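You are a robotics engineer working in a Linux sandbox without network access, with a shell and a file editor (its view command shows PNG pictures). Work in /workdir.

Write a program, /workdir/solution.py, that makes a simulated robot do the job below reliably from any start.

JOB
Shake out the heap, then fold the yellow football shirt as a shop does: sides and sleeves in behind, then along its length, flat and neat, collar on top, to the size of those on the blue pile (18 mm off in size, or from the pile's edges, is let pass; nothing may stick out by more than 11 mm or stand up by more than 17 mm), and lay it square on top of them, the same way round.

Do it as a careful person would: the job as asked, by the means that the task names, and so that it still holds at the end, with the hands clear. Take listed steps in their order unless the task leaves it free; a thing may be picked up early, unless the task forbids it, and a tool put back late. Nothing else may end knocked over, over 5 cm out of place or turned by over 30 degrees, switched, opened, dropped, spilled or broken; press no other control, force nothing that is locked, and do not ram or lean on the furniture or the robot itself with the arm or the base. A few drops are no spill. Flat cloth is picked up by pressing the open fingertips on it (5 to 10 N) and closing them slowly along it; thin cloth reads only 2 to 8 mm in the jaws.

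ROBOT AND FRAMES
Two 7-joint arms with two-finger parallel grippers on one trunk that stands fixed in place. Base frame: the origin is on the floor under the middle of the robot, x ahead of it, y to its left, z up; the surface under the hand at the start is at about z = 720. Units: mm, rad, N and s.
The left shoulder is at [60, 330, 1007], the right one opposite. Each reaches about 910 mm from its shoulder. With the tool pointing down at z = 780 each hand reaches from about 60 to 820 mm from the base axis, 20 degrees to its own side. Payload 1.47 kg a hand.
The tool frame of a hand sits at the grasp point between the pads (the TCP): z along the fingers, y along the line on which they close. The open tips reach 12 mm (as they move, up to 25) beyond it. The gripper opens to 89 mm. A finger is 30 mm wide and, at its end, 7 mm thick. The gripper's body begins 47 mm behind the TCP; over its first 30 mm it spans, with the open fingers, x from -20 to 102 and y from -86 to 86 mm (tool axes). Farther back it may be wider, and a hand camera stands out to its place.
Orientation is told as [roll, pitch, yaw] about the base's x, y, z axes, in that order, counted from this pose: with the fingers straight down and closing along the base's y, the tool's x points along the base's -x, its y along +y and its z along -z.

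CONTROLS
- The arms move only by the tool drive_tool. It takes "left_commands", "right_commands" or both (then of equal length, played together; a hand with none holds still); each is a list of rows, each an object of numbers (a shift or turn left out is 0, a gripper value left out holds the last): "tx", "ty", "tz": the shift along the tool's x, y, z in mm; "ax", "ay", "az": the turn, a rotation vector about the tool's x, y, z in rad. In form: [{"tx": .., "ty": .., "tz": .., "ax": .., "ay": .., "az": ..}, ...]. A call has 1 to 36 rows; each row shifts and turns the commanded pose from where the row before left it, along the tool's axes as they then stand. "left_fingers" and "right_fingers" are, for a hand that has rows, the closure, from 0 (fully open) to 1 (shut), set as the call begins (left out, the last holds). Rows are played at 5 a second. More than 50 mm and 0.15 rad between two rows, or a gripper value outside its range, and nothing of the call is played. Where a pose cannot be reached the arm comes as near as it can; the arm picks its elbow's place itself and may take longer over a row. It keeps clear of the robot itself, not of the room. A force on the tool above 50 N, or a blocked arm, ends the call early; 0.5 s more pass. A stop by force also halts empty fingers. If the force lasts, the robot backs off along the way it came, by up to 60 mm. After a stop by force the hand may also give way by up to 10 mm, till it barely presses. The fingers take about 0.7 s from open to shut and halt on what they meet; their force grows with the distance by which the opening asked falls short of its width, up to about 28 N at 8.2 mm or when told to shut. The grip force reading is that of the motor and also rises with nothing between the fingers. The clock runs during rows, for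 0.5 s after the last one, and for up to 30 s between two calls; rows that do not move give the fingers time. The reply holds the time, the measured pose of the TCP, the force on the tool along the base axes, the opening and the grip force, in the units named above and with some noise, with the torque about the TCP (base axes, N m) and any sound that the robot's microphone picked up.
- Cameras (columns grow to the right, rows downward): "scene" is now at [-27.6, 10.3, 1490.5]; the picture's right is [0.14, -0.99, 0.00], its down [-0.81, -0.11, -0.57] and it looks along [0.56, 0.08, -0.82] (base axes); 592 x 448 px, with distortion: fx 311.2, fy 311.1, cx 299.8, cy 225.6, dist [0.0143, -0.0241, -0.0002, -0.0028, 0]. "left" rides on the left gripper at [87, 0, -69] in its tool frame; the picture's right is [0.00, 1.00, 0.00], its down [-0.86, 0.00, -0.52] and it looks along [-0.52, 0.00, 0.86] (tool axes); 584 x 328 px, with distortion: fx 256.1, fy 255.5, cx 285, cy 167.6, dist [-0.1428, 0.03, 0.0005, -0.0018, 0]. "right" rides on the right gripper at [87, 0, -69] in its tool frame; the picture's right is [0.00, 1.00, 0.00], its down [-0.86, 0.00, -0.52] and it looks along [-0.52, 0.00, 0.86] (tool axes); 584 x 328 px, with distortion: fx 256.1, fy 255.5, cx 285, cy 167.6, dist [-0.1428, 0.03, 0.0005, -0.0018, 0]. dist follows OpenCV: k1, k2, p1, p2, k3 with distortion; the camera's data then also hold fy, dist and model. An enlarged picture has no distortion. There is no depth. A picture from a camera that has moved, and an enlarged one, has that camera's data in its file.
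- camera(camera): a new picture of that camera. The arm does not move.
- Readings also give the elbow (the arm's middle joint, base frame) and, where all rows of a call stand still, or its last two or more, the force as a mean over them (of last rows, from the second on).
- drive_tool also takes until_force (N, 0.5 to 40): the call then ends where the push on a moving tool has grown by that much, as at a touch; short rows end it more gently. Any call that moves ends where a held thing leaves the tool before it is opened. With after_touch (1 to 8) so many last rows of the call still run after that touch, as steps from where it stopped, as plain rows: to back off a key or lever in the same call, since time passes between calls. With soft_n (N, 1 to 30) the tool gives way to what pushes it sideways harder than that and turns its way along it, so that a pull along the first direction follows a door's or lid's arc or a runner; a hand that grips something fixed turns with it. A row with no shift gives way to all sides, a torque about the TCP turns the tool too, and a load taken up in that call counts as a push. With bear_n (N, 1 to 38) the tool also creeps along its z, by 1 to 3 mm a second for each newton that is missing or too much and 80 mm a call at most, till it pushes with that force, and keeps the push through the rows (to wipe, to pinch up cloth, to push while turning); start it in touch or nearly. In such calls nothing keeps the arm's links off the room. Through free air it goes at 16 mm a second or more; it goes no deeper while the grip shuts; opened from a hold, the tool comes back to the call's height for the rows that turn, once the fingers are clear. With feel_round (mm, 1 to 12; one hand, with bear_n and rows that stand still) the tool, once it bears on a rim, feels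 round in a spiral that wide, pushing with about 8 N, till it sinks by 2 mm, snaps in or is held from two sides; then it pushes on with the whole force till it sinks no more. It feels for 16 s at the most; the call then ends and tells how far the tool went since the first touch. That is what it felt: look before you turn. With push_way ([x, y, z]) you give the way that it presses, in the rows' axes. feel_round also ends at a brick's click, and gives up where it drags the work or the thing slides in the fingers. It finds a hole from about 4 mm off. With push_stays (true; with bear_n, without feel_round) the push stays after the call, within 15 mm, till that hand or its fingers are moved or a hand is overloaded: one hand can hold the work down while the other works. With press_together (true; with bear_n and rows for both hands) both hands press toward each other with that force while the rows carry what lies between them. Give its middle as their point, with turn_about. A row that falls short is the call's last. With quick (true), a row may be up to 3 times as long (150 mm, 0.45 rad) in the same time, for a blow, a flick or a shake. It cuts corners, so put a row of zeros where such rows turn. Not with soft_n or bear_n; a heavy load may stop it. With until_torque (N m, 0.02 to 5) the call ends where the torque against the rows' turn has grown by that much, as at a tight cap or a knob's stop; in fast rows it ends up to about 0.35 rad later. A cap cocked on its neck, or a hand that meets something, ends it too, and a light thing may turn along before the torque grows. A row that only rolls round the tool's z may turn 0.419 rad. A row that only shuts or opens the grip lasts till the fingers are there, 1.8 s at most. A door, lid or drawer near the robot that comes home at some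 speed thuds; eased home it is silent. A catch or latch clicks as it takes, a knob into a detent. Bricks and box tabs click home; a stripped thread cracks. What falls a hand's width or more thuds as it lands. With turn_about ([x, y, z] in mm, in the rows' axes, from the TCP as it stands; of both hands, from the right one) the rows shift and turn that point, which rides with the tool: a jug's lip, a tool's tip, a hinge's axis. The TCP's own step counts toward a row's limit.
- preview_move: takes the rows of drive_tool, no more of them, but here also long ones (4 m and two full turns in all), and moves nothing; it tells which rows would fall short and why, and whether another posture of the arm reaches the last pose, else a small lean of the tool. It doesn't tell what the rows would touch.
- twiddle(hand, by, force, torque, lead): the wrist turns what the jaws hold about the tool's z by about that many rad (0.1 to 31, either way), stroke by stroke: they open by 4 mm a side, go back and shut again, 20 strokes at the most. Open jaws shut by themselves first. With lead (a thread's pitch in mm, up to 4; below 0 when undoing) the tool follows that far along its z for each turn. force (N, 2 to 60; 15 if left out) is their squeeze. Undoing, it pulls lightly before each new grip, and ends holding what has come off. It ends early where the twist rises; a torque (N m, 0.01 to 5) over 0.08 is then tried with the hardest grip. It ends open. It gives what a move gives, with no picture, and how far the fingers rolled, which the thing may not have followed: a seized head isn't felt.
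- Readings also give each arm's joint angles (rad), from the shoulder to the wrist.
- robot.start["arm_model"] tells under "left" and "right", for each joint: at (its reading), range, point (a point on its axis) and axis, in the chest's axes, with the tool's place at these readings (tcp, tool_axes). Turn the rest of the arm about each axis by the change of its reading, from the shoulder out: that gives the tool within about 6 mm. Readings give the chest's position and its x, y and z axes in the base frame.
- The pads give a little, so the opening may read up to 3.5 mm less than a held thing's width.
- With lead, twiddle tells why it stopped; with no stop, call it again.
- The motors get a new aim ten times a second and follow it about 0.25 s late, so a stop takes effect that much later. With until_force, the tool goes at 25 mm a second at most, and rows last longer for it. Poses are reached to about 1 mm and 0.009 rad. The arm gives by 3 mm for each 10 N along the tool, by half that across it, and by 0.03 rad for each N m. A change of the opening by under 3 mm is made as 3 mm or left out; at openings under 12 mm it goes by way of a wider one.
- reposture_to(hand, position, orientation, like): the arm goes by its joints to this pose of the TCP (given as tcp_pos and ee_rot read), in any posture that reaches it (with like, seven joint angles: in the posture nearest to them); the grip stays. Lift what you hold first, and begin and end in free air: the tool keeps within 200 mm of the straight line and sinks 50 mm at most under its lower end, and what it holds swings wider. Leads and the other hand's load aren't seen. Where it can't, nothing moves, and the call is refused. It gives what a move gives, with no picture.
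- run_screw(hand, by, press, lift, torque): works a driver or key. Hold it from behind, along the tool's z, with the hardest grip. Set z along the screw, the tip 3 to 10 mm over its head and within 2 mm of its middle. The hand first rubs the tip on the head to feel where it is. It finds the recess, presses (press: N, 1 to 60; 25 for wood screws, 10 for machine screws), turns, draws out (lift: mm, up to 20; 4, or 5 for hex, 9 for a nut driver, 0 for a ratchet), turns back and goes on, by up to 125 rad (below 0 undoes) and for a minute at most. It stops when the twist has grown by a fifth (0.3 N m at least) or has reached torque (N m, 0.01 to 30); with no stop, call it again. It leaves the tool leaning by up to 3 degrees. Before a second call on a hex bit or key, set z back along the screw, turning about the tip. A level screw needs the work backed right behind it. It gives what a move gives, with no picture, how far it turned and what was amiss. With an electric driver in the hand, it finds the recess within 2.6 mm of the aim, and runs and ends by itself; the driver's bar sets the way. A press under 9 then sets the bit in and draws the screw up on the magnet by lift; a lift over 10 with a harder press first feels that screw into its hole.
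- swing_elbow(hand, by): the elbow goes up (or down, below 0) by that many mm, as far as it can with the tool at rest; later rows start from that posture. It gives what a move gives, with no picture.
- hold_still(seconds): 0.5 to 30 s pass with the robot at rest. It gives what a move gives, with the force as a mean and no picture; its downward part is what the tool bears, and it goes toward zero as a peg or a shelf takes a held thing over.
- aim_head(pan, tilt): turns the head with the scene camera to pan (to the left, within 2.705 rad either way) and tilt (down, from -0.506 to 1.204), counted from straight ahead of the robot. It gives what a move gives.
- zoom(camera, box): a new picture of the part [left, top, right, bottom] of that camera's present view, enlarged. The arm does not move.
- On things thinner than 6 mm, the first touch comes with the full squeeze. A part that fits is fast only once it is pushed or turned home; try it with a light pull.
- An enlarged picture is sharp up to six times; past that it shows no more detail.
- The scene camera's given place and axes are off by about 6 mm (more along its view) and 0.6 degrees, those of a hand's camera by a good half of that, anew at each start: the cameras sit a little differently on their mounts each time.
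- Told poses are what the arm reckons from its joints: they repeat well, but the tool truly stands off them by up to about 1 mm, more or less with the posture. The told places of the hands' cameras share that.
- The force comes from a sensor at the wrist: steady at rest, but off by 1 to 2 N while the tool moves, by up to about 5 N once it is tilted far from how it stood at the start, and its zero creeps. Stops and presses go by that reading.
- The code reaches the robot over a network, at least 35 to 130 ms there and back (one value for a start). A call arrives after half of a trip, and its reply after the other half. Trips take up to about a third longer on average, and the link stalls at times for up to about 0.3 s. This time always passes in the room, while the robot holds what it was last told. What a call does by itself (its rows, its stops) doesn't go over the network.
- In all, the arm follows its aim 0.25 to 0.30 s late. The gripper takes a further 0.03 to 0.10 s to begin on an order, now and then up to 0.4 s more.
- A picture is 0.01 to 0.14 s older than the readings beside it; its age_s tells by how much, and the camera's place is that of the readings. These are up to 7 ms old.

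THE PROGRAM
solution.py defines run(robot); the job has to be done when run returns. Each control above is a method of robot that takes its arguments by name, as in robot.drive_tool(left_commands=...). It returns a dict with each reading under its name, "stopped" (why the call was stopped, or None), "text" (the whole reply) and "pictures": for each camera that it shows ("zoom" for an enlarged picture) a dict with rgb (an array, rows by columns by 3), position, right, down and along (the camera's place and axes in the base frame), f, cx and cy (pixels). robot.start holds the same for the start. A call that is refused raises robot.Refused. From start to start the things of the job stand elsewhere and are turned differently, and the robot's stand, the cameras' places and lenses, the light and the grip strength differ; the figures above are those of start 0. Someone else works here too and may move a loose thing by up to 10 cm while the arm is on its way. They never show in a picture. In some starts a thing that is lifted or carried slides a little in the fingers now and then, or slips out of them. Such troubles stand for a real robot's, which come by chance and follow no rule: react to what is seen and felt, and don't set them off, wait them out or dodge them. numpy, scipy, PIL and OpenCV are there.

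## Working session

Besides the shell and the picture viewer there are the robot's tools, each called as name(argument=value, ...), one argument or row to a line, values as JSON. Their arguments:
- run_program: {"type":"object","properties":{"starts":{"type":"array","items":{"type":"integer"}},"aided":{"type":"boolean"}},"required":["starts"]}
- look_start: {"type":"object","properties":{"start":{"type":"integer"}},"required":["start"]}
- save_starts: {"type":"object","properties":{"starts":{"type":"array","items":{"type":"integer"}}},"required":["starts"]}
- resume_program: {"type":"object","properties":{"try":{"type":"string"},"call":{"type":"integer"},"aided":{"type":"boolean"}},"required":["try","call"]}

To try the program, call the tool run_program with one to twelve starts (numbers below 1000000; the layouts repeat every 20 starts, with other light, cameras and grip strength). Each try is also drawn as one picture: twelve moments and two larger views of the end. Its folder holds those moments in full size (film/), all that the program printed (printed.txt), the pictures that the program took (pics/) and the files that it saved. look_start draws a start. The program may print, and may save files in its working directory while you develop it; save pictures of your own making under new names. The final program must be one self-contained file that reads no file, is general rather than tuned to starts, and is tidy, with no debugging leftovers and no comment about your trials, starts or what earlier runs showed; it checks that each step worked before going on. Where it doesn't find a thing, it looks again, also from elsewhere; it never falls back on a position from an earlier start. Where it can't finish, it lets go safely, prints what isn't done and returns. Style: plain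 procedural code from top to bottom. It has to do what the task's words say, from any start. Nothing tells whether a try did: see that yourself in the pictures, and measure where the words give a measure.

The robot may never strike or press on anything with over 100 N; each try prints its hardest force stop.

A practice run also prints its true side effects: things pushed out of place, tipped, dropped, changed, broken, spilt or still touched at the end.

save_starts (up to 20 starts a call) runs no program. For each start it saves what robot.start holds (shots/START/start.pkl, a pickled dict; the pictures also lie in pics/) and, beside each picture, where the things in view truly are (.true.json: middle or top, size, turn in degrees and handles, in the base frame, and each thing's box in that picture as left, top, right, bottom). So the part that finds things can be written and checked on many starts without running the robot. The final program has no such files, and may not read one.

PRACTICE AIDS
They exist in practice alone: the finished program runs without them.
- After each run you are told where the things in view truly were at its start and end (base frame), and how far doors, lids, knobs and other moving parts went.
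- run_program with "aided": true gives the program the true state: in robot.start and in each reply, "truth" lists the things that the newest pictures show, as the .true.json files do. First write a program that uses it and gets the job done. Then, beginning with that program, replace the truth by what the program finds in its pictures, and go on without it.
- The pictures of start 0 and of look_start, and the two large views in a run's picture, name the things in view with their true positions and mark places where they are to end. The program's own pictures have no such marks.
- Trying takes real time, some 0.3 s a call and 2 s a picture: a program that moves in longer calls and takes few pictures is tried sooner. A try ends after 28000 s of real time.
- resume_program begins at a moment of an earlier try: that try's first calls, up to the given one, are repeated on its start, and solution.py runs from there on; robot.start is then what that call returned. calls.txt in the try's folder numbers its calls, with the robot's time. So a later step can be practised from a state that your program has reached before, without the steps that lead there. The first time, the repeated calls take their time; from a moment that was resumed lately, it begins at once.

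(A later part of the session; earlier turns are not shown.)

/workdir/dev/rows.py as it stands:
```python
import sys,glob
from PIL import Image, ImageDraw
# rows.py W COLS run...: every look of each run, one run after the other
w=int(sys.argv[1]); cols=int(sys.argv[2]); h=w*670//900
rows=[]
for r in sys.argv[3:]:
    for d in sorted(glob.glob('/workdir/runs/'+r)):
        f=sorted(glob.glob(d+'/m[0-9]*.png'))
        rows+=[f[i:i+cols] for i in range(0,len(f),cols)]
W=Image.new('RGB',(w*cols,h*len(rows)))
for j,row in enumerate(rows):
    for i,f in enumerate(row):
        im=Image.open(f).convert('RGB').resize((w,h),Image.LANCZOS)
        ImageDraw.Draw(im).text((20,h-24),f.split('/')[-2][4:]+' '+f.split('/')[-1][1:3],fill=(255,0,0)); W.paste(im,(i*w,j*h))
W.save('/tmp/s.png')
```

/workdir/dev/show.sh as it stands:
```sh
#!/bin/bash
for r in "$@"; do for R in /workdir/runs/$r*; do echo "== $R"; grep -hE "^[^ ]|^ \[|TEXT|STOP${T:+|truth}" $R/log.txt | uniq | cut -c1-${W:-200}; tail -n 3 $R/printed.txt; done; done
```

```bash
cd /workdir/dev; W=220 ./show.sh 040_start9 040_start5; python3 rows.py 240 8 '040_start9' '040_start5' '040_start17'
```

```text
== /workdir/runs/040_start9
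look 1 call 3 t 4.0
state heap area 29328.0 number 0.0
shut [6.0] [([553.28,  13.15, 722.1 ])] [([0., 0., 0.])]
look 2 call 16 t 33.1
state drawn area 51564.0 number 0.0
shut [3.2] [([576.65, 241.6 , 722.  ])] [([0., 0., 0.])]
look 3 call 29 t 57.6
state drawn area 49796.0 number 0.0
shut [3.7, 4.8] [([463.02, 582.84, 721.4 ]), ([437.86, 155.64, 720.3 ])] [([0., 0., 0.]), ([0., 0., 0.])]
taut 535.945 4.6
look 4 call 50 t 89.4
state away area 98536.0 number 2168.0
fit 0.902 516.031
held [('sleeve', 1)] free [('sleeve', -1), ('hem', 1), ('hem', -1)]
shut [2.8] [([699.2 ,  -9.77, 721.22])] [([ 0.03, -0.09,  0.  ])]
look 5 call 63 t 112.4
state drawn area 59180.0 number 0.0
shut [3.9, 3.9] [([455.46, 576.04, 719.8 ]), ([549.93, 109.49, 722.4 ])] [([0., 0., 0.]), ([0., 0., 0.])]
taut 532.019 4.2
look 6 call 82 t 147.2
state away area 96256.0 number 0.0
fit 0.806 547.101
held [('hem', 1)] free [('sleeve', 1), ('sleeve', -1), ('hem', -1)]
shut [5.3, 4.4] [([621.97, 439.18, 719.6 ]), ([626.12, -31.77, 721.7 ])] [([0., 0., 0.]), ([0., 0., 0.])]
taut 558.978 4.5
look 7 call 102 t 181.1
state away area 95968.0 number 0.0
fit 0.861 555.148
held [('hem', 1)] free [('sleeve', 1), ('sleeve', -1), ('hem', -1)]
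shut [4.8, 3.2] [([604.  , 512.11, 719.3 ]), ([672.11, -21.34, 720.7 ])] [([0., 0., 0.]), ([0., 0., 0.])]
taut 570 1.8
look 8 call 121 t 217.6
state away area 76980.0 number 0.0
fit 0.728 576.401
held [] free []
shut [7.6, 3.2] [([666.4 , 513.51, 720.5 ]), ([435.04, 169.73, 720.6 ])] [([0., 0., 0.]), ([0., 0., 0.])]
taut 522.383 4.100
look 9 call 142 t 251.5
state away area 133152.0 number 0.0
fit 0.947 513.666
held [('sleeve', 1), ('sleeve', -1)] free [('hem', 1), ('hem', -1)]
shut [3.7, 6.9] [([672.44, 495.18, 719.6 ]), ([671.63,   8.33, 721.4 ])] [([0., 0., 0.]), ([0., 0., 0.])]
taut 554.851 4.399
look 10 call 163 t 291.7
state crosswise area 100104.0 number 2300.0
crosswise (([489.28,   9.36]), ([-0.07,  1.  ])) [342.29 344.28 344.28 344.28 346.28 344.28 342.29 342.29] [-28.16 269.69] misfit 101.843
shut [2.3, 2.1] [([236.31, 225.33, 723.26]), ([633.47,  31.56, 721.  ])] [([0.25, 0.08, 0.  ]), ([0., 0., 0.])]
taut 569.905 3.600
look 11 call 185 t 323.3
state away area 106252.0 number 1740.0
fit 0.934 529.141
held [('sleeve', -1), ('hem', 1)] free [('sleeve', 1)]
shut [7.1, 4.4] [([672.27, 496.13, 723.5 ]), ([373.74, 133.8 , 720.42])] [([0., 0., 0.]), ([ 0.02, -0.03,  0.  ])]
taut 545.477 5.0
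look 12 call 207 t 365.9
state crosswise area 119012.0 number 0.0
crosswise (([515.6 , -26.12]), ([-0.03,  1.  ])) [341.33 345.27 345.27 345.33 343.33 343.33 343.33 341.33] [  3.1  350.44] misfit 62.032
shut [5.3, 5.3] [([604.5 , 282.95, 720.4 ]), ([405.61, 289.33, 721.22])] [([0., 0., 0.]), ([ 0.  , -0.04,  0.  ])]
look 13 call 219 t 390.1
state crosswise area 163612.0 number 0.0
crosswise (([515.17, -22.78]), ([-0.05,  1.  ])) [341.56 343.56 343.56 343.37 341.47 341.47 341.47 339.47] [ -6.23 468.75] misfit 17.888
        TEXT 220 ['right hand out of reach, approached as far as the arm can: row 8 (row 8: the arm is stretched; short by 9.0 mm and 0.017 rad)']
        TEXT 221 ['right hand out of reach, approached as far as the arm can: row 3 (row 3: the arm is stretched; short by 17.0 mm and 0.0 rad)']
        TEXT 222 ['right hand out of reach, approached as far as the arm can: row 3 (row 3: the arm is stretched; short by 0.0 mm and 0.0 rad)']
        TEXT 223 ['right hand out of reach, approached as far as the arm can: row 2 (row 2: the arm is stretched; short by 0.0 mm and 0.0 rad)']
shut [0.0, 0.0] [([594.77, 406.95, 767.8 ]), ([400.12, 391.32, 805.83])] [([0., 0., 0.]), ([ 0.04, -0.84,  0.  ])]
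MISSED [0.0, 0.0]
        TEXT 225 ['right hand out of reach, approached as far as the arm can: row 1 (row 1: the arm would meet the other arm; short by 15.0 mm and 0.0 rad)']
look 14 call 229 t 408.1
state crosswise area 163644.0 number 0.0
crosswise (([515.34, -22.15]), ([-0.05,  1.  ])) [341.57 343.56 343.56 343.47 341.57 341.57 341.57 339.57] [ -5.75 468.14] misfit 17.888
        TEXT 230 ['right hand out of reach, approached as far as the arm can: row 8 (row 8: the arm is stretched; short by 18.0 mm and 0.052 rad)']
        TEXT 231 ['right hand out of reach, approached as far as the arm can: row 3 (row 3: the arm is stretched; short by 23.0 mm and 0.017 rad)']
shut [0.0, 0.0] [([594.25, 414.3 , 779.5 ]), ([407.36, 391.57, 822.07])] [([0., 0., 0.]), ([ 0.04, -0.84,  0.  ])]
MISSED [0.0, 0.0]
        TEXT 235 ['right hand out of reach, approached as far as the arm can: row 2 (row 2: the arm would meet the other arm; short by 45.0 mm and 0.0 rad)']
look 15 call 239 t 425.9
state crosswise area 163612.0 number 0.0
crosswise (([515.05, -21.44]), ([-0.04,  1.  ])) [341.55 343.55 343.55 343.37 341.55 341.55 341.55 339.56] [ -6.64 467.41] misfit 17.888
shut [6.0, 4.4] [([726.6, 337.1, 719.1]), ([365.88, -11.8 , 721.7 ])] [([0., 0., 0.]), ([0., 0., 0.])]
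taut 570 3.600
look 16 call 258 t 460.1
state away area 114076.0 number 0.0
fit 0.951 549.899
held [('sleeve', -1), ('hem', 1)] free [('sleeve', 1)]
shut [4.4, 3.7] [([683.79, 517.86, 718.6 ]), ([365.74, 136.75, 720.63])] [([0., 0., 0.]), ([ 0.03, -0.03,  0.  ])]
taut 558 6.4
look 17 call 279 t 493.6
state crosswise area 115652.0 number 0.0
crosswise (([485.13, -27.23]), ([0.09, 1.  ])) [338.69 332.36 338.16 340.15 340.68 338.51 336.52 338.51] [  3.47 344.17] misfit 65.115
shut [2.1, 2.1] [([612.28, 274.81, 721.6 ]), ([410.21, 278.73, 724.21])] [([0., 0., 0.]), ([-0.  , -0.02, -0.  ])]
look 18 call 291 t 515.0
state crosswise area 165220.0 number 0.0
crosswise (([488.15, -17.2 ]), ([0.06, 1.  ])) [339.71 339.59 339.82 339.82 341.7  339.82 339.82 337.82] [-17.65 465.9 ] misfit 14.0
        TEXT 292 ['right hand out of reach, approached as far as the arm can: row 8 (row 8: the arm is stretched; short by 58.0 mm and 0.157 rad)']
    if S.get('bad', 0) > 8: raise RuntimeError('too many')
                            ^^^^^^^^^^^^^^^^^^^^^^^^^^^^^^
RuntimeError: too many
== /workdir/runs/040_start5
look 1 call 3 t 4.0
state heap area 29984.0 number 0.0
shut [6.4] [([553.84,  10.77, 723.5 ])] [([0., 0., 0.])]
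look 2 call 16 t 33.3
state drawn area 47044.0 number 0.0
        TEXT 17 ['right hand out of reach, approached as far as the arm can: row 10 (row 10: the arm is stretched; short by 22.0 mm and 0.035 rad)']
        TEXT 18 ['right hand out of reach, approached as far as the arm can: row 6 (row 6: the arm is stretched; short by 23.0 mm and 0.0 rad)']
shut [2.8, 1.6] [([428.25, 592.  , 719.7 ]), ([541.64, 225.64, 724.06])] [([0., 0., 0.]), ([0.22, 0.18, 0.  ])]
taut 531.528 4.4
look 3 call 39 t 70.0
state away area 120068.0 number 0.0
fit 0.926 533.782
held [('hem', 1)] free [('sleeve', -1), ('hem', -1)]
shut [3.6, 3.2] [([483.43, 467.58, 721.  ]), ([648.68, -20.57, 720.5 ])] [([0., 0., 0.]), ([0., 0., 0.])]
taut 570 1.8
look 4 call 58 t 99.3
state away area 114064.0 number 0.0
fit 0.931 585.377
held [('sleeve', -1), ('hem', 1)] free [('sleeve', 1)]
shut [3.6, 4.4] [([675.66, 519.64, 718.8 ]), ([371.58, 128.73, 720.5 ])] [([0., 0., 0.]), ([ 0.01, -0.02,  0.  ])]
taut 558 4.6
look 5 call 79 t 140.3
state crosswise area 120492.0 number 2216.0
crosswise (([497.87, -30.7 ]), ([-0.09,  1.  ])) [353.02 352.64 351.02 348.85 348.48 344.86 344.86 340.88] [  5.01 344.14] misfit 68.0
shut [2.8, 3.2] [([214.59, 230.88, 726.42]), ([644.03,  -2.94, 721.4 ])] [([0.33, 0.09, 0.  ]), ([0., 0., 0.])]
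taut 568.995 1.4
look 6 call 98 t 176.1
state away area 113360.0 number 2148.0
fit 0.921 557.904
held [('sleeve', -1), ('hem', 1)] free [('sleeve', 1)]
shut [5.2, 3.6] [([679.73, 507.56, 718.9 ]), ([373.99, 106.64, 720.3 ])] [([0., 0., 0.]), ([ 0.01, -0.01,  0.  ])]
taut 550 4.3
look 7 call 118 t 215.1
state crosswise area 122100.0 number 0.0
crosswise (([488.77, -38.51]), ([-0.,  1.])) [343. 347. 349. 353. 349. 349. 349. 351.] [-14.76 349.75] misfit 67.468
shut [2.4, 3.2] [([585.37, 272.17, 723.2 ]), ([389.49, 281.8 , 720.82])] [([0., 0., 0.]), ([ 0.  , -0.04,  0.  ])]
look 8 call 130 t 241.9
state crosswise area 168620.0 number 0.0
crosswise (([494.08, -28.29]), ([-0.01,  1.  ])) [341.02 347.05 351.07 351.07 351.07 349.07 349.07 349.07] [  6.38 463.35] misfit 10.0
look 9 call 133 t 246.0
fold 1 tip ((267.412), (356.142)) edge 166.670 line 94 113.900 neck [  7.38 461.9 ]
shut [2.4, 3.6] [([747.73, 333.3 , 721.2 ]), ([651.95,  -6.97, 721.3 ])] [([0., 0., 0.]), ([0., 0., 0.])]
look 10 call 144 t 264.1
fold -1 tip ((-236.779), (352.841)) edge -119.096 line -56.955 -67.996 neck [ 30.49 465.37]
shut [2.0, 2.4] [([237.36, 339.12, 730.42]), ([346.25,  -6.45, 720.5 ])] [([ 0.72, -0.02,  0.  ]), ([0., 0., 0.])]
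look 11 call 155 t 284.9
strip [[ -95.74  -99.81 -101.79 -101.76 -101.74 -103.71 -103.69 -103.67 -103.64 -103.52  -99.5 ]
 [  91.62   95.45  101.66  103.68  105.7   105.73  103.75  101.78  101.8   103.62   99.85]] [ -5.51 466.94]
shut [3.6, 6.0] [([551.94, -19.76, 724.67]), ([409.87, -12.1 , 723.9 ])] [([0.11, 0.11, 0.  ]), ([ 0.09, -0.12,  0.  ])]
pile (([ 524.1 , -379.28]), ([1.  , 0.02]))
pile (([ 524.43, -384.21]), ([1.  , 0.05]))
look 12 call 173 t 310.6
packet (([503.67, 328.21]), ([0.06, 1.  ])) 213.565 252.371
shut [8.0, 8.0] [([567.89, 221.42, 727.34]), ([428.66, 229.62, 727.2 ])] [([0.11, 0.12, 0.  ]), ([ 0.09, -0.15,  0.  ])]
  #184 t=333.8 r=1888 drive_tool {'left_commands': 16, 'right_commands': 16} STOP stopped in row 1 (right hand): the arm was blocked (forearm on something outside); the commanded pose is now the measured one
        TEXT 184 ['the right forearm leant on something, up to 18 N']
PUT DOWN [7.6, 7.2] [([ 623.86, -310.16, 1024.88]), ([ 631.48, -446.3 , 1033.85])]
        TEXT 185 ['the right forearm leant on something, up to 7 N']
```

View /tmp/s.png

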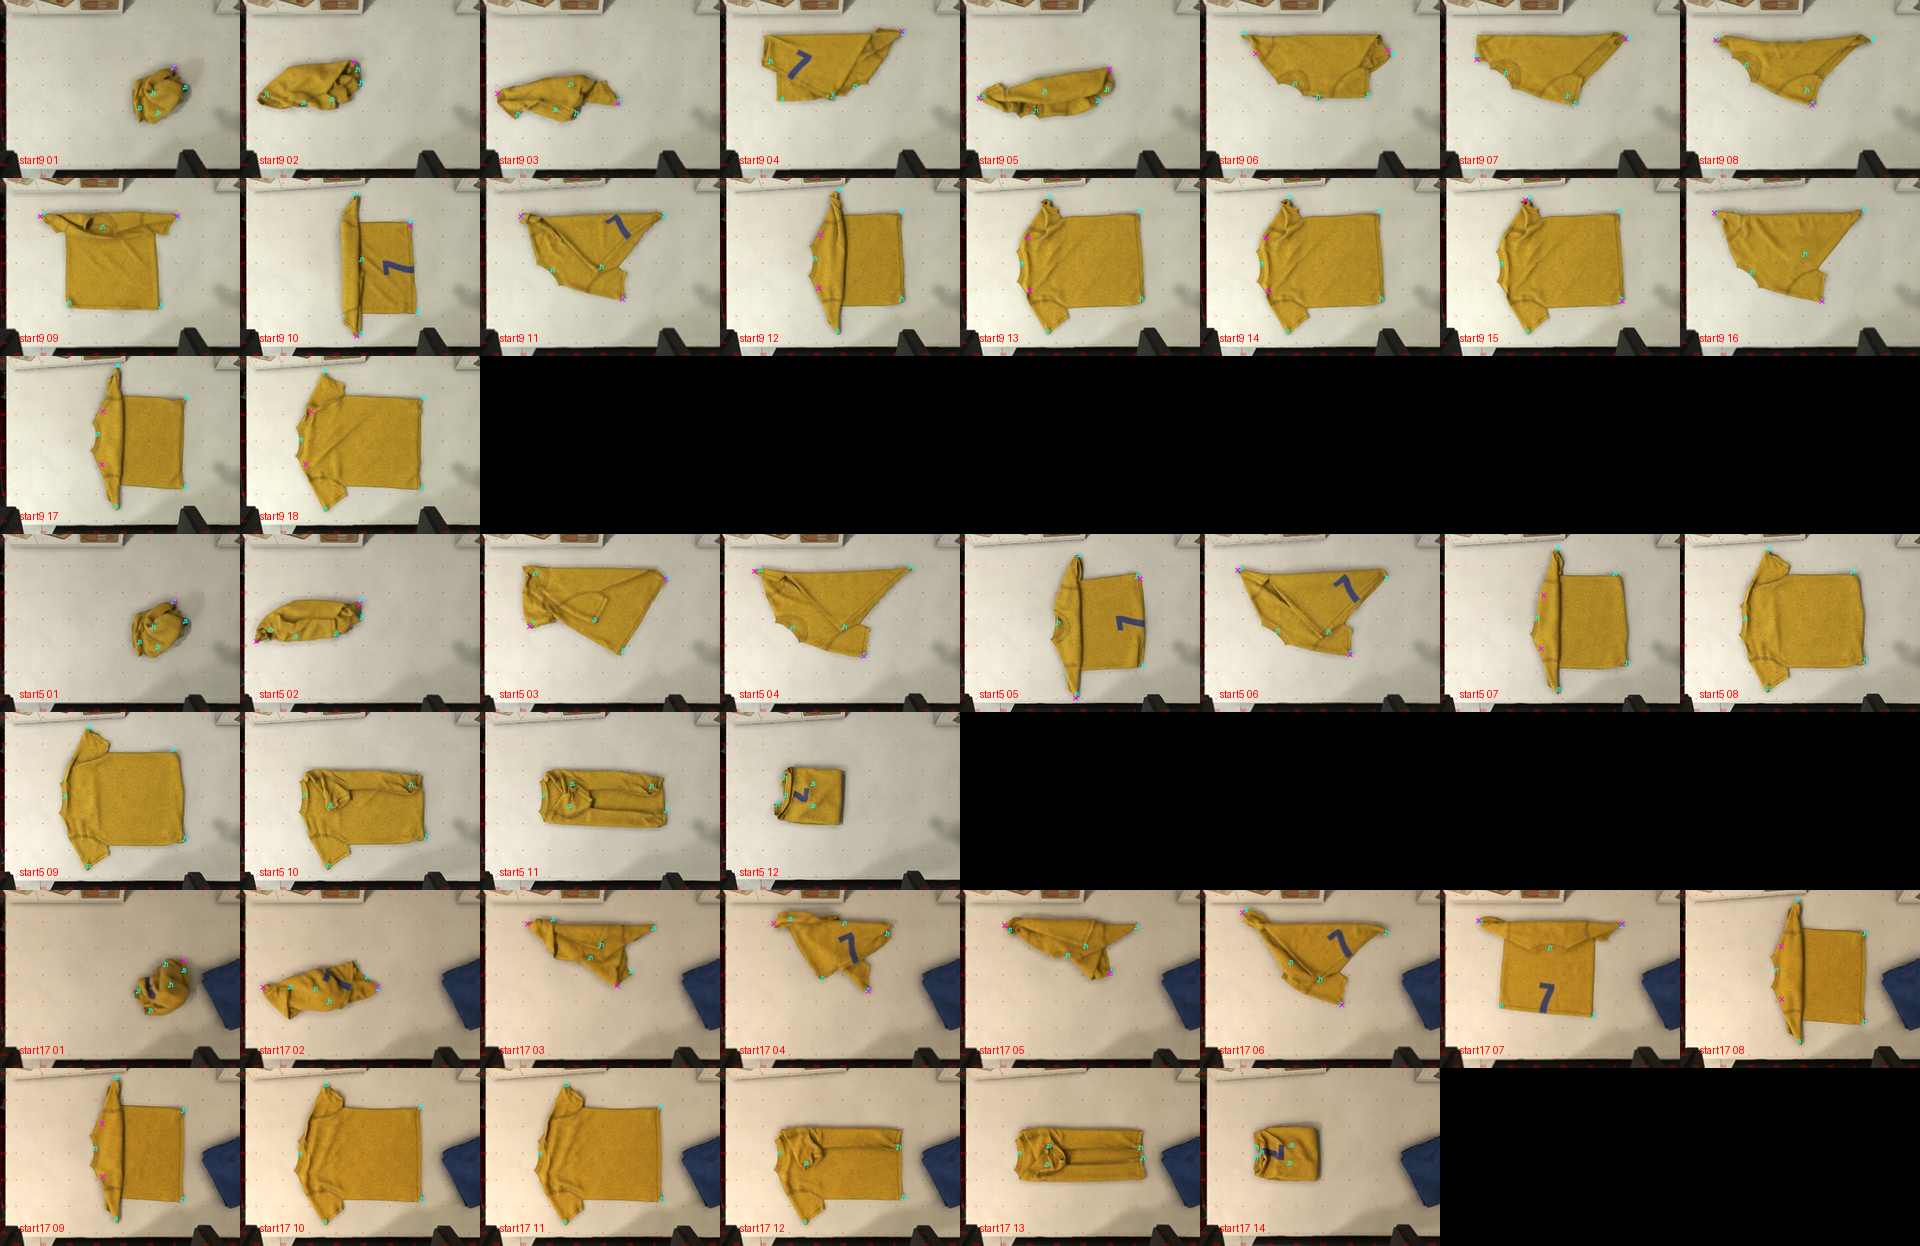

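```bash
cd /workdir/dev; W=200 ./show.sh 040_start1 040_start3 040_start4 | grep -v "^look\|^state" | cut -c1-170 | sed 's/(\[//g; s/\])//g'; python3 rows.py 200 10 '040_start1' '040_start3' '040_start4' '040_start13' '040_start14'
```

```text
== /workdir/runs/040_start1
shut [3.1] [547.52,  -9.77, 723.6 ] [0., 0., 0.]
shut [6.3, 2.7] [435.78, 565.25, 722.1 , 419.86, 171.94, 722.01] [0., 0., 0.,  0.02, -0.01,  0.  ]
taut 489.630 5.499
fit 0.904 473.867
held [('sleeve', 1), ('sleeve', -1)] free [('hem', 1), ('hem', -1)]
shut [6.1, 3.1] [689.34, 465.06, 721.9 , 683.06,  20.62, 723.5 ] [0., 0., 0., 0.3 , 0.11, 0.  ]
taut 484.485 5.8
fit 0.919 475.733
held [('sleeve', 1), ('sleeve', -1)] free [('hem', 1), ('hem', -1)]
shut [5.2, 4.4] [678.79, 471.35, 722.8 , 685.14,  24.06, 723.1 ] [0., 0., 0., 0.26, 0.1 , 0.  ]
taut 487.333 5.0
fit 0.908 480.709
held [('sleeve', 1), ('sleeve', -1)] free [('hem', 1), ('hem', -1)]
shut [4.8, 3.1] [684.31, 477.82, 720.3 , 687.73,  25.62, 723.59] [0., 0., 0., 0.3 , 0.11, 0.  ]
taut 492.219 5.199
fit 0.906 480.444
held [('sleeve', 1), ('sleeve', -1)] free [('hem', 1), ('hem', -1)]
shut [4.8, 4.4] [685.45, 465.51, 722.7 , 679.86,  12.68, 719.76] [0., 0., 0., 0.06, 0.02, 0.  ]
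taut 492.873 4.7
fit 0.915 484.207
held [('sleeve', 1), ('sleeve', -1)] free [('hem', 1), ('hem', -1)]
shut [4.4, 4.4] [675.82, 480.58, 721.8 , 686.1 ,  24.06, 723.69] [0., 0., 0., 0.32, 0.11, 0.  ]
taut 484.632 4.899
fit 0.907 485.703
held [('sleeve', 1), ('sleeve', -1)] free [('hem', 1), ('hem', -1)]
shut [4.4, 4.8] [678.76, 471.6 , 720.4 , 681.96,  13.9 , 721.66] [0., 0., 0., 0.17, 0.07, 0.  ]
taut 497.717 6.699
crosswise (570.29,  38.47, -0.16,  0.99) [349.85 349.53 351.5  350.17 349.53 349.53 351.5  369.27] [-35.01 285.24] misfit 104.403
shut [5.2, 2.3] [714.65, 241.79, 723.5 , 410.27,  28.16, 721.2 ] [0., 0., 0., 0., 0., 0.]
taut 487.880 4.5
fit 0.781 482.028
held [('sleeve', -1), ('hem', 1)] free [('sleeve', 1)]
shut [4.4, 5.2] [680.1 , 481.14, 719.2 , 371.47, 191.79, 720.89] [0., 0., 0.,  0.04, -0.07,  0.  ]
taut 503.062 4.7
crosswise (565.71,  35.26, -0.11,  0.99) [335.15 339.13 339.13 341.33 342.9  342.9  347.09 371.17] [-20.93 278.49] misfit 108.461
shut [6.1, 2.7] [727.02, 238.47, 721.4 , 417.86,  13.14, 721.8 ] [0., 0., 0., 0., 0., 0.]
taut 498.560 4.4
fit 0.768 473.385
held [] free []
shut [4.8, 4.8] [678.32, 483.44, 720.9 , 379.84, 184.73, 720.74] [0., 0., 0.,  0.03, -0.05,  0.  ]
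taut 502.276 4.600
fit 0.916 485.920
held [('sleeve', 1), ('sleeve', -1)] free [('hem', 1), ('hem', -1)]
shut [6.3, 3.1] [677.8 , 477.93, 720.1 , 681.74,  19.34, 721.47] [0., 0., 0., 0.17, 0.05, 0.  ]
taut 498.601 5.8
crosswise (551.81,  41.87, -0.05,  1.  ) [339.57 339.38 339.47 339.47 341.47 343.47 345.37 373.44] [-22.06 276.22] misfit 106.620
shut [6.7, 2.3] [724.73, 249.19, 722.  , 404.44,  22.66, 721.1 ] [0., 0., 0., 0., 0., 0.]
taut 496.301 4.5
fit 0.752 476.462
held [] free []
shut [7.1, 4.8] [680.56, 476.27, 721.  , 376.1 , 188.53, 720.75] [0., 0., 0.,  0.03, -0.05,  0.  ]
taut 498.910 4.1
fit 0.931 488.241
held [('sleeve', 1), ('sleeve', -1)] free [('hem', 1), ('hem', -1)]
shut [7.1, 4.4] [678.76, 477.53, 720.5 , 681.9 ,  17.51, 720.69] [0., 0., 0., 0.12, 0.03, 0.  ]
taut 500.037 6.7
crosswise (543.92,  47.23, -0.03,  1.  ) [335.26 337.25 337.25 339.2  339.25 341.15 343.25 493.14] [-18.18 265.37] misfit 108.664
    if r['time'] - S.setdefault('t0', r['time' > S.get('limit', 1e9): raise RuntimeError('time')
                                                                        ^^^^^^^^^^^^^^^^^^^^^^^^^^
RuntimeError: time
== /workdir/runs/040_start13
shut [3.6] [556.33,   6.94, 722.6 ] [0., 0., 0.]
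shut [3.2, 2.4] [450.18, 583.63, 720.7 , 494.5 , 212.63, 722.4 ] [0., 0., 0., 0., 0., 0.]
taut 509.645 5.2
fit 0.777 487.559
held [] free []
shut [7.2, 7.2] [699.85, 462.32, 720.6 , 448.1,  89.9, 722.7] [0., 0., 0., 0., 0., 0.]
taut 517.533 4.7
fit 0.590 513.498
held [] free []
shut [6.8, 2.0] [691.29, 482.12, 721.4 , 490.88, 108.47, 720.9 ] [0., 0., 0., 0., 0., 0.]
taut 504.008 5.499
fit 0.652 475.906
held [] free []
shut [5.2, 7.2] [689.1, 486.4, 718.7, 549.8, 111.4, 724.2] [0., 0., 0., 0., 0., 0.]
taut 500.074 4.7
fit 0.490 502.092
held [] free []
shut [4.4, 5.2] [704.83, 481.69, 720.2 , 669.32,   1.93, 720.2 ] [0., 0., 0., 0., 0., 0.]
taut 557.072 5.6
fit 0.962 545.173
held [('hem', 1)] free [('sleeve', 1), ('sleeve', -1), ('hem', -1)]
shut [3.6, 3.6] [499.22, 475.24, 720.8 , 691.62, -15.31, 719.51] [0., 0., 0., 0.02, 0.  , 0.  ]
taut 570 1.0
fit 0.662 572.455
held [] free []
shut [5.6, 4.0] [498.62, 430.05, 722.6 , 686.44, -32.46, 718.6 ] [0., 0., 0., 0., 0., 0.]
taut 550 4.5
fit 0.606 545.480
held [] free []
shut [6.8, 3.2] [550.87, 471.29, 724.5 , 683.37,  -9.96, 718.6 ] [0., 0., 0., 0., 0., 0.]
taut 570 5.199
fit 0.464 559.997
held [] free []
shut [6.8, 3.6] [673.67, 524.57, 721.  , 679.4 , -12.41, 718.6 ] [0., 0., 0., 0., 0., 0.]
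taut 570 2.6
fit 0.485 565.204
held [] free []
shut [3.6, 3.2] [562.54, 462.32, 722.7 , 692.85, -31.5 , 718.7 ] [0., 0., 0., 0., 0., 0.]
taut 566 4.300
fit 0.544 553.379
held [] free []
shut [4.8, 4.0] [683.98, 511.46, 721.8 , 695.99, -17.29, 719.67] [0., 0., 0., 0.08, 0.01, 0.  ]
taut 570 4.699
fit 0.615 548.448
held [] free []
shut [4.0, 3.6] [551.7 , 471.64, 720.9 , 683.49, -21.15, 718.8 ] [0., 0., 0., 0., 0., 0.]
taut 570 2.4
fit 0.487 570.754
held [] free []
shut [3.6, 2.8] [677.55, 517.65, 718.6 , 686.72, -27.86, 718.7 ] [0., 0., 0., 0., 0., 0.]
taut 570 1.700
fit 0.490 568.573
held [] free []
shut [5.2, 3.6] [674.51, 509.43, 718.7 , 681.7, -32.6, 719. ] [0., 0., 0., 0., 0., 0.]
taut 570 1.6
fit 0.486 572.071
held [] free []
shut [5.2, 3.6] [679.9, 512.2, 718.8, 683.02, -34.35, 718.9 ] [0., 0., 0., 0., 0., 0.]
taut 570 2.500
fit 0.485 566.474
held [] free []
    if r['time'] - S.setdefault('t0', r['time' > S.get('limit', 1e9): raise RuntimeError('time')
                                                                        ^^^^^^^^^^^^^^^^^^^^^^^^^^
RuntimeError: time
== /workdir/runs/040_start14
shut [3.2] [552.07, -12.88, 722.2 ] [0., 0., 0.]
shut [6.8, 3.2] [437.93, 567.88, 721.5 , 441.95, 172.54, 722.4 ] [0., 0., 0., 0., 0., 0.]
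taut 495.354 4.4
fit 0.692 472.367
held [] free []
shut [6.0, 2.4] [701.54, 470.03, 721.3 , 544.33,  92.6 , 721.1 ] [0., 0., 0., 0., 0., 0.]
taut 488.864 4.299
fit 0.583 473.758
held [] free []
shut [4.1, 4.8] [696.63, 464.87, 720.1 , 553.19,  75.55, 721.9 ] [0., 0., 0., 0., 0., 0.]
taut 490.907 5.1
fit 0.567 471.843
held [] free []
shut [5.3, 3.2] [708.26, 461.03, 724.1 , 573.67,  55.69, 720.9 ] [0., 0., 0., 0., 0., 0.]
taut 543.114 4.6
fit 0.555 529.308
held [] free []
shut [5.6, 3.6] [697.05, 497.98, 722.  , 568.92,  71.37, 721.1 ] [0., 0., 0., 0., 0., 0.]
taut 525.435 4.3
fit 0.465 508.050
held [] free []
shut [4.8, 2.7] [707.21, 478.72, 722.  , 543.56,  24.56, 720.6 ] [0., 0., 0., 0., 0., 0.]
taut 570.744 4.5
fit 0.580 534.922
held [] free []
shut [3.2, 6.5] [678.62, 492.72, 721.7 , 477.4 , 132.12, 722.7 ] [0., 0., 0., 0., 0., 0.]
taut 520.945 4.6
fit 0.825 503.203
held [('sleeve', 1), ('sleeve', -1)] free [('hem', 1), ('hem', -1)]
shut [3.6, 4.8] [723.77, 466.91, 721.9 , 681.06, -10.32, 721.7 ] [0., 0., 0., 0., 0., 0.]
taut 547.138 4.6
crosswise (484.03,   7.28, -0.11,  0.99) [339.36 337.37 337.59 337.59 337.59 337.59 339.58 440.07] [-19.81 270.7 ] misfit 100.319
shut [5.6, 2.4] [742.25, 233.95, 718.1 , 314.92,  14.31, 721.2 ] [0., 0., 0., 0., 0., 0.]
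taut 580.474 3.1
fit 0.931 550.627
held [('sleeve', -1), ('hem', 1)] free [('sleeve', 1)]
shut [4.1, 4.4] [709.55, 496.91, 720.8 , 369.65, 132.38, 721.23] [0., 0., 0.,  0.02, -0.03,  0.  ]
taut 550 4.299
crosswise (487.21, -24.54, -0.,  1.) [325. 327. 331. 335. 335. 335. 335. 337.] [ -8.01 303.77] misfit 82.873
shut [3.6, 5.3] [737.73, 228.85, 718.  , 337.78, -17.88, 721.6 ] [0., 0., 0., 0., 0., 0.]
taut 569.942 3.600
fit 0.929 549.768
held [('sleeve', -1), ('hem', 1)] free [('sleeve', 1)]
shut [4.1, 3.6] [701.44, 499.27, 719.6 , 374.17, 115.96, 720.91] [0., 0., 0.,  0.01, -0.02,  0.  ]
taut 550 4.9
        TEXT 252 ["right hand out of reach, approached as far as the arm can: row 8 (row 8: the arm would meet the robot's body; short by 28.0 mm and 0.035 rad)"]
crosswise (641.05,  44.77, -1.  ,  0.02) [159.01 171.08 179.04 181.08 179.08 179.08 179.08 179.08] [ -1.44 407.27] misfit 68.876
shut [4.1, 6.5] [674.36, 119.52, 718.1 , 326.03, -49.31, 721.5 ] [0., 0., 0., 0., 0., 0.]
taut 567.099 3.0
fit 0.929 552.123
held [('sleeve', -1), ('hem', 1)] free [('sleeve', 1)]
shut [6.0, 3.6] [703.83, 497.97, 721.8 , 375.41, 110.45, 720.91] [0., 0., 0.,  0.01, -0.02,  0.  ]
taut 558 5.200
  #300 t=542.6 r=3403 drive_tool {'left_fingers': 0.0, 'left_commands': 7, 'right_commands': 7, 'quick': True} STOP stopped in row 7 (right hand): the arm was blocked; th
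        TEXT 300 ['the right forearm leant on something, up to 26 N']
        TEXT 301 ['the right forearm leant on something, up to 20 N']
crosswise (484.09, -18.5 , 0., 1.) [331. 335. 339. 339. 339. 339. 337. 337.] [ -4.35 344.74] misfit 64.031
        TEXT 303 ['the right forearm leant on something, up to 5 N']
shut [4.8, 5.3] [586.48, 289.02, 720.4 , 386.14, 291.4 , 721.53] [0., 0., 0., -0.  , -0.04, -0.  ]
    if r['time'] - S.setdefault('t0', r['time' > S.get('limit', 1e9): raise RuntimeError('time')
                                                                        ^^^^^^^^^^^^^^^^^^^^^^^^^^
RuntimeError: time
== /workdir/runs/040_start17
shut [3.3] [544.06, -21.26, 723.8 ] [0., 0., 0.]
shut [6.3, 4.8] [446.59, 563.96, 721.1 , 456.1 , 158.55, 720.7 ] [0., 0., 0., 0., 0., 0.]
taut 485.518 5.0
fit 0.685 474.653
held [] free []
shut [7.0, 6.3] [689.66, 468.77, 719.9 , 471.85, 149.49, 721.3 ] [0., 0., 0., 0., 0., 0.]
taut 442.507 4.3
fit 0.666 437.728
held [] free []
shut [5.5, 4.4] [696.66, 446.61, 720.6 , 449.68, 112.16, 719.8 ] [0., 0., 0., 0., 0., 0.]
taut 491.761 5.3
fit 0.688 493.524
held [] free []
shut [4.1, 2.2] [684.45, 480.61, 721.5 , 511.54, 108.82, 720.  ] [0., 0., 0., 0., 0., 0.]
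taut 570.029 2.1
fit 0.778 541.749
held [] free []
shut [5.2, 3.7] [728.95, 489.12, 720.7 , 400.3 , 135.1 , 719.41] [0., 0., 0.,  0.01, -0.02,  0.  ]
taut 551.060 4.5
fit 0.940 538.017
held [('sleeve', 1), ('sleeve', -1)] free [('hem', 1), ('hem', -1)]
shut [4.1, 4.1] [701.51, 501.71, 720.2 , 688.57, -10.66, 717.8 ] [0., 0., 0., 0., 0., 0.]
taut 570 5.199
crosswise (487.67, -33.11, 0.07, 1.  ) [347.97 349.83 349.83 348.11 346.11 346.11 345.97 345.97] [  0.3  351.18] misfit 61.741
shut [0.0, 6.3] [609.07, 279.11, 721.6 , 405.4 , 277.18, 723.9 ] [0., 0., 0., -0.  , -0.02, -0.  ]
MISSED [0.0, 6.3]
crosswise (491.81, -27.61, 0.06, 1.  ) [351.57 351.94 351.94 351.94 349.82 351.82 349.82 349.82] [ -4.03 349.16] misfit 63.150
shut [3.0, 6.7] [611.36, 279.  , 721.8 , 410.78, 276.71, 724.11] [0., 0., 0., -0.  , -0.02, -0.  ]
crosswise (492.61, -18.38, 0.02, 1.  ) [351.12 349.12 349.12 347.12 345.12 343.12 343.12 343.12] [-12.42 467.32] misfit 12.0
fold 1 tip ((257.208), (362.627)) edge 175.277 line 94 97.426 neck [-13.22 466.12]
shut [2.2, 3.0] [745.4 , 340.82, 720.9 , 659.75,  -1.63, 720.  ] [0., 0., 0., 0., 0., 0.]
fold -1 tip ((-231.907), (356.239)) edge -132.747 line -52.133 -72.849 neck [ 24.44 472.81]
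shut [1.5, 3.0] [241.47, 351.46, 730.77, 335.91,   2.35, 720.4 ] [ 0.72, -0.01,  0.  , 0., 0., 0.]
strip [[ -90.49  -92.6   -94.71  -98.82  -98.93 -101.03 -101.14  -99.25  -99.36  -97.47  -99.57]
 [  92.52   96.41   96.3    96.19   98.09   97.98   97.87   99.76   99.65  103.54   97.44]] [ -2.12 479.59]
shut [3.7, 3.3] [562.29, -12.88, 723.11, 423.04, -11.92, 721.83] [0.1 , 0.13, 0.  ,  0.1 , -0.13,  0.  ]
pile ( 437.49, -210.69, 0.91, 0.42)
pile ( 434.4, -209.8, 0.89, 0.45)
packet (498., 337., 0., 1.) 205.0 239.000
shut [8.9, 8.5] [566.74, 242.23, 727.45, 430.9 , 242.75, 726.76] [0.1 , 0.13, 0.  ,  0.1 , -0.15,  0.  ]
        TEXT 215 ["left hand out of reach, approached as far as the arm can: row 2 (row 2: the arm would meet the robot's body; short by 25.0 mm and 0.0 rad)"]
== /workdir/runs/040_start3
shut [6.5] [552.36,  15.62, 723.8 ] [0., 0., 0.]
shut [4.2, 2.3] [448.15, 580.58, 721.7 , 520.26, 233.46, 721.48] [0., 0., 0., 0.14, 0.03, 0.  ]
taut 494.534 4.999
fit 0.759 485.436
held [] free []
shut [6.8, 6.5] [690.85, 479.96, 720.8 , 480.04,  88.77, 723.4 ] [0., 0., 0., 0., 0., 0.]
taut 504.393 5.899
fit 0.760 508.285
held [] free []
shut [4.2, 4.6] [700.08, 478.98, 718.6 , 496.95,  79.52, 721.5 ] [0., 0., 0., 0., 0., 0.]
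taut 496.153 4.299
fit 0.665 485.290
held [] free []
shut [3.4, 6.1] [680.45, 467.06, 720.  , 509.69,  63.58, 722.9 ] [0., 0., 0., 0., 0., 0.]
taut 494.131 5.1
fit 0.552 483.278
held [] free []
shut [4.6, 2.7] [678.4 , 469.87, 720.3 , 615.92,  10.61, 722.  ] [0., 0., 0., 0., 0., 0.]
taut 539.492 4.800
fit 0.454 522.422
held [] free []
shut [4.9, 4.2] [676.68, 479.9 , 720.2 , 681.2, -18. , 720.5] [0., 0., 0., 0., 0., 0.]
taut 550 5.5
fit 0.514 525.287
held [] free []
shut [5.3, 2.7] [687.45, 501.4 , 718.8 , 509.97, 157.07, 720.7 ] [0., 0., 0., 0., 0., 0.]
taut 487.383 4.399
fit 0.602 483.068
held [] free []
shut [6.5, 5.3] [678.58, 477.45, 720.1 , 521.46,  69.1 , 722.5 ] [0., 0., 0., 0., 0., 0.]
taut 505.537 6.499
fit 0.579 481.400
held [] free []
shut [6.8, 2.3] [679.45, 474.  , 721.2 , 592.31,   6.53, 721.  ] [0., 0., 0., 0., 0., 0.]
taut 531.521 4.9
fit 0.573 523.531
held [] free []
shut [5.7, 6.1] [685.65, 495.02, 719.9 , 486.44, 148.01, 721.9 ] [0., 0., 0., 0., 0., 0.]
taut 488.129 4.4
fit 0.654 481.715
held [] free []
shut [5.7, 4.9] [676.32, 472.  , 720.3 , 536.59,  71.7 , 724.5 ] [0., 0., 0., 0., 0., 0.]
taut 492.011 4.700
fit 0.618 483.281
held [] free []
shut [3.4, 3.0] [690.  , 476.17, 719.7 , 588.  ,   9.61, 721.3 ] [0., 0., 0., 0., 0., 0.]
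taut 537.578 5.1
fit 0.500 515.076
held [] free []
shut [6.5, 6.8] [676.5, 497. , 719.7, 677.11,   7.83, 721.2 ] [0., 0., 0., 0., 0., 0.]
taut 529.172 4.0
fit 0.538 526.321
held [] free []
shut [4.2, 4.9] [686.35, 495.8 , 719.9 , 488.3, 169.2, 720.9] [0., 0., 0., 0., 0., 0.]
taut 489.952 4.100
fit 0.630 467.523
held [] free []
shut [4.6, 6.1] [678.78, 471.25, 720.2 , 541.62,  85.93, 725.  ] [0., 0., 0., 0., 0., 0.]
taut 489.030 4.4
fit 0.496 486.772
held [] free []
shut [5.7, 8.4] [686.38, 476.62, 718.9 , 670.28,  13.08, 725.1 ] [0., 0., 0., 0., 0., 0.]
    if r['time'] - S.setdefault('t0', r['time' > S.get('limit', 1e9): raise RuntimeError('time')
                                                                        ^^^^^^^^^^^^^^^^^^^^^^^^^^
RuntimeError: time
== /workdir/runs/040_start4
shut [3.2] [555.47,   6.02, 721.4 ] [0., 0., 0.]
shut [4.5, 4.0] [458.1 , 587.71, 720.3 , 499.42, 224.76, 722.21] [0., 0., 0.,  0.02, -0.  ,  0.  ]
taut 505.300 4.9
fit 0.704 508.361
held [] free []
shut [4.8, 2.9] [691.  , 480.46, 719.2 , 553.29,  49.94, 722.4 ] [0., 0., 0., 0., 0., 0.]
taut 480.015 5.6
fit 0.552 476.632
held [] free []
shut [4.8, 4.0] [684.44, 464.6 , 719.4 , 568.89,  -1.23, 720.6 ] [0., 0., 0., 0., 0., 0.]
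taut 535.943 5.100
fit 0.510 521.442
held [] free []
shut [6.4, 3.5] [684.25, 501.85, 720.2 , 674.2,   4.5, 719.6] [0., 0., 0., 0., 0., 0.]
taut 538 4.1
fit 0.510 519.293
held [] free []
shut [4.8, 1.9] [683.06, 500.94, 719.3 , 506.84, 163.21, 720.9 ] [0., 0., 0., 0., 0., 0.]
taut 496.943 4.9
  #112 t=185.9 r=1222 drive_tool {'left_fingers': 0.0, 'left_commands': 8, 'right_commands': 8, 'quick': True} STOP stopped in row 8 (right hand): the arm was blocked (fo
        TEXT 112 ['the right forearm leant on something, up to 15 N']
fit 0.611 488.169
held [] free []
shut [4.0, 4.5] [696.14, 477.78, 721.2 , 558.06,  76.75, 721.3 ] [0., 0., 0., 0., 0., 0.]
taut 504.134 6.0
fit 0.511 513.889
held [] free []
shut [2.9, 2.9] [517.36, 277.45, 720.9 , 680.65, -12.22, 718.6 ] [0., 0., 0., 0., 0., 0.]
taut 432.535 4.7
fit 0.841 397.044
held [] free [('sleeve', -1), ('hem', 1), ('hem', -1)]
shut [3.5, 5.1] [621.19, 434.09, 721.2 , 386.69,  40.56, 721.4 ] [0., 0., 0., 0., 0., 0.]
taut 534.100 4.500
fit 0.923 530.234
held [('hem', 1)] free [('sleeve', 1), ('sleeve', -1), ('hem', -1)]
shut [7.2, 3.2] [640.25, 499.43, 723.2 , 689.21,  -7.52, 719.82] [0., 0., 0., 0.04, 0.02, 0.  ]
taut 558 4.2
fit 0.863 558.875
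held [('hem', 1)] free [('sleeve', 1), ('sleeve', -1), ('hem', -1)]
shut [4.8, 3.5] [602.49, 455.41, 721.3 , 698.34, -21.27, 719.88] [0., 0., 0., 0.07, 0.03, 0.  ]
taut 546.222 4.5
fit 0.956 528.200
held [('hem', 1)] free [('sleeve', 1), ('sleeve', -1), ('hem', -1)]
shut [6.1, 3.5] [507.61, 475.35, 721.7 , 683.8, -25. , 720.5] [0., 0., 0., 0., 0., 0.]
taut 570 2.2
fit 0.610 380.357
held [] free []
shut [4.5, 5.6] [677.76, 512.59, 720.6 , 491.64, 202.45, 720.7 ] [0., 0., 0., 0., 0., 0.]
taut 421.697 5.300
fit 0.867 398.622
held [('hem', 1)] free [('hem', -1)]
shut [4.0, 4.0] [697.42, 413.66, 722.  , 422.3 , -11.67, 720.3 ] [0., 0., 0., 0., 0., 0.]
taut 570 2.4
fit 0.925 554.761
held [('sleeve', -1), ('hem', 1)] free [('sleeve', 1)]
shut [3.5, 3.2] [714.37, 503.27, 722.6 , 378.54, 156.15, 720.63] [0., 0., 0.,  0.02, -0.03,  0.  ]
taut 542.985 5.2
  #284 t=506.4 r=3181 drive_tool {'left_fingers': 0.0, 'left_commands': 7, 'right_commands': 7, 'quick': True} STOP stopped in row 7 (right hand): the arm was blocked (fo
        TEXT 284 ['the right forearm leant on something, up to 45 N']
        TEXT 285 ['the right forearm leant on something, up to 22 N']
crosswise (489.72, -41.56, 0.01, 1.  ) [337.08 337.08 337.08 341.05 341.08 341.08 341.08 341.08] [ -7.43 320.56] misfit 75.286
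        TEXT 287 ['the right forearm leant on something, up to 21 N']
shut [4.0, 3.5] [755.63, 231.78, 720.2 , 329.54, -38.53, 720.1 ] [0., 0., 0., 0., 0., 0.]
taut 570 1.5
  #303 t=540.1 r=3328 drive_tool {'left_fingers': 0.0, 'left_commands': 8, 'right_commands': 8, 'quick': True} STOP stopped in row 8 (right hand): the arm was blocked (fo
        TEXT 303 ['the right forearm leant on something, up to 36 N', 'hardest press of base, trunk or arm so far: 35 N']
        TEXT 304 ['hardest press of base, trunk or arm so far: 35 N']
fit 0.917 549.525
held [('sleeve', -1), ('hem', 1)] free [('sleeve', 1)]
        TEXT 306 ['hardest press of base, trunk or arm so far: 35 N']
        TEXT 307 ['hardest press of base, trunk or arm so far: 35 N']
        TEXT 308 ['hardest press of base, trunk or arm so far: 35 N']
        TEXT 309 ['hardest press of base, trunk or arm so far: 35 N']
shut [4.5, 4.5] [683.37, 503.12, 719.4 , 346.73, 129.41, 720.43] [0., 0., 0.,  0.03, -0.03,  0.  ]
        TEXT 310 ['hardest press of base, trunk or arm so far: 35 N']
        TEXT 311 ['hardest press of base, trunk or arm so far: 35 N']
        TEXT 312 ['hardest press of base, trunk or arm so far: 35 N']
        TEXT 313 ['hardest press of base, trunk or arm so far: 35 N']
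        TEXT 314 ['hardest press of base, trunk or arm so far: 35 N']
        TEXT 315 ['hardest press of base, trunk or arm so far: 35 N']
taut 550 5.1
        TEXT 316 ['hardest press of base, trunk or arm so far: 35 N']
        TEXT 317 ['hardest press of base, trunk or arm so far: 35 N']
    if r['time'] - S.setdefault('t0', r['time' > S.get('limit', 1e9): raise RuntimeError('time')
                                                                        ^^^^^^^^^^^^^^^^^^^^^^^^^^
RuntimeError: time
```

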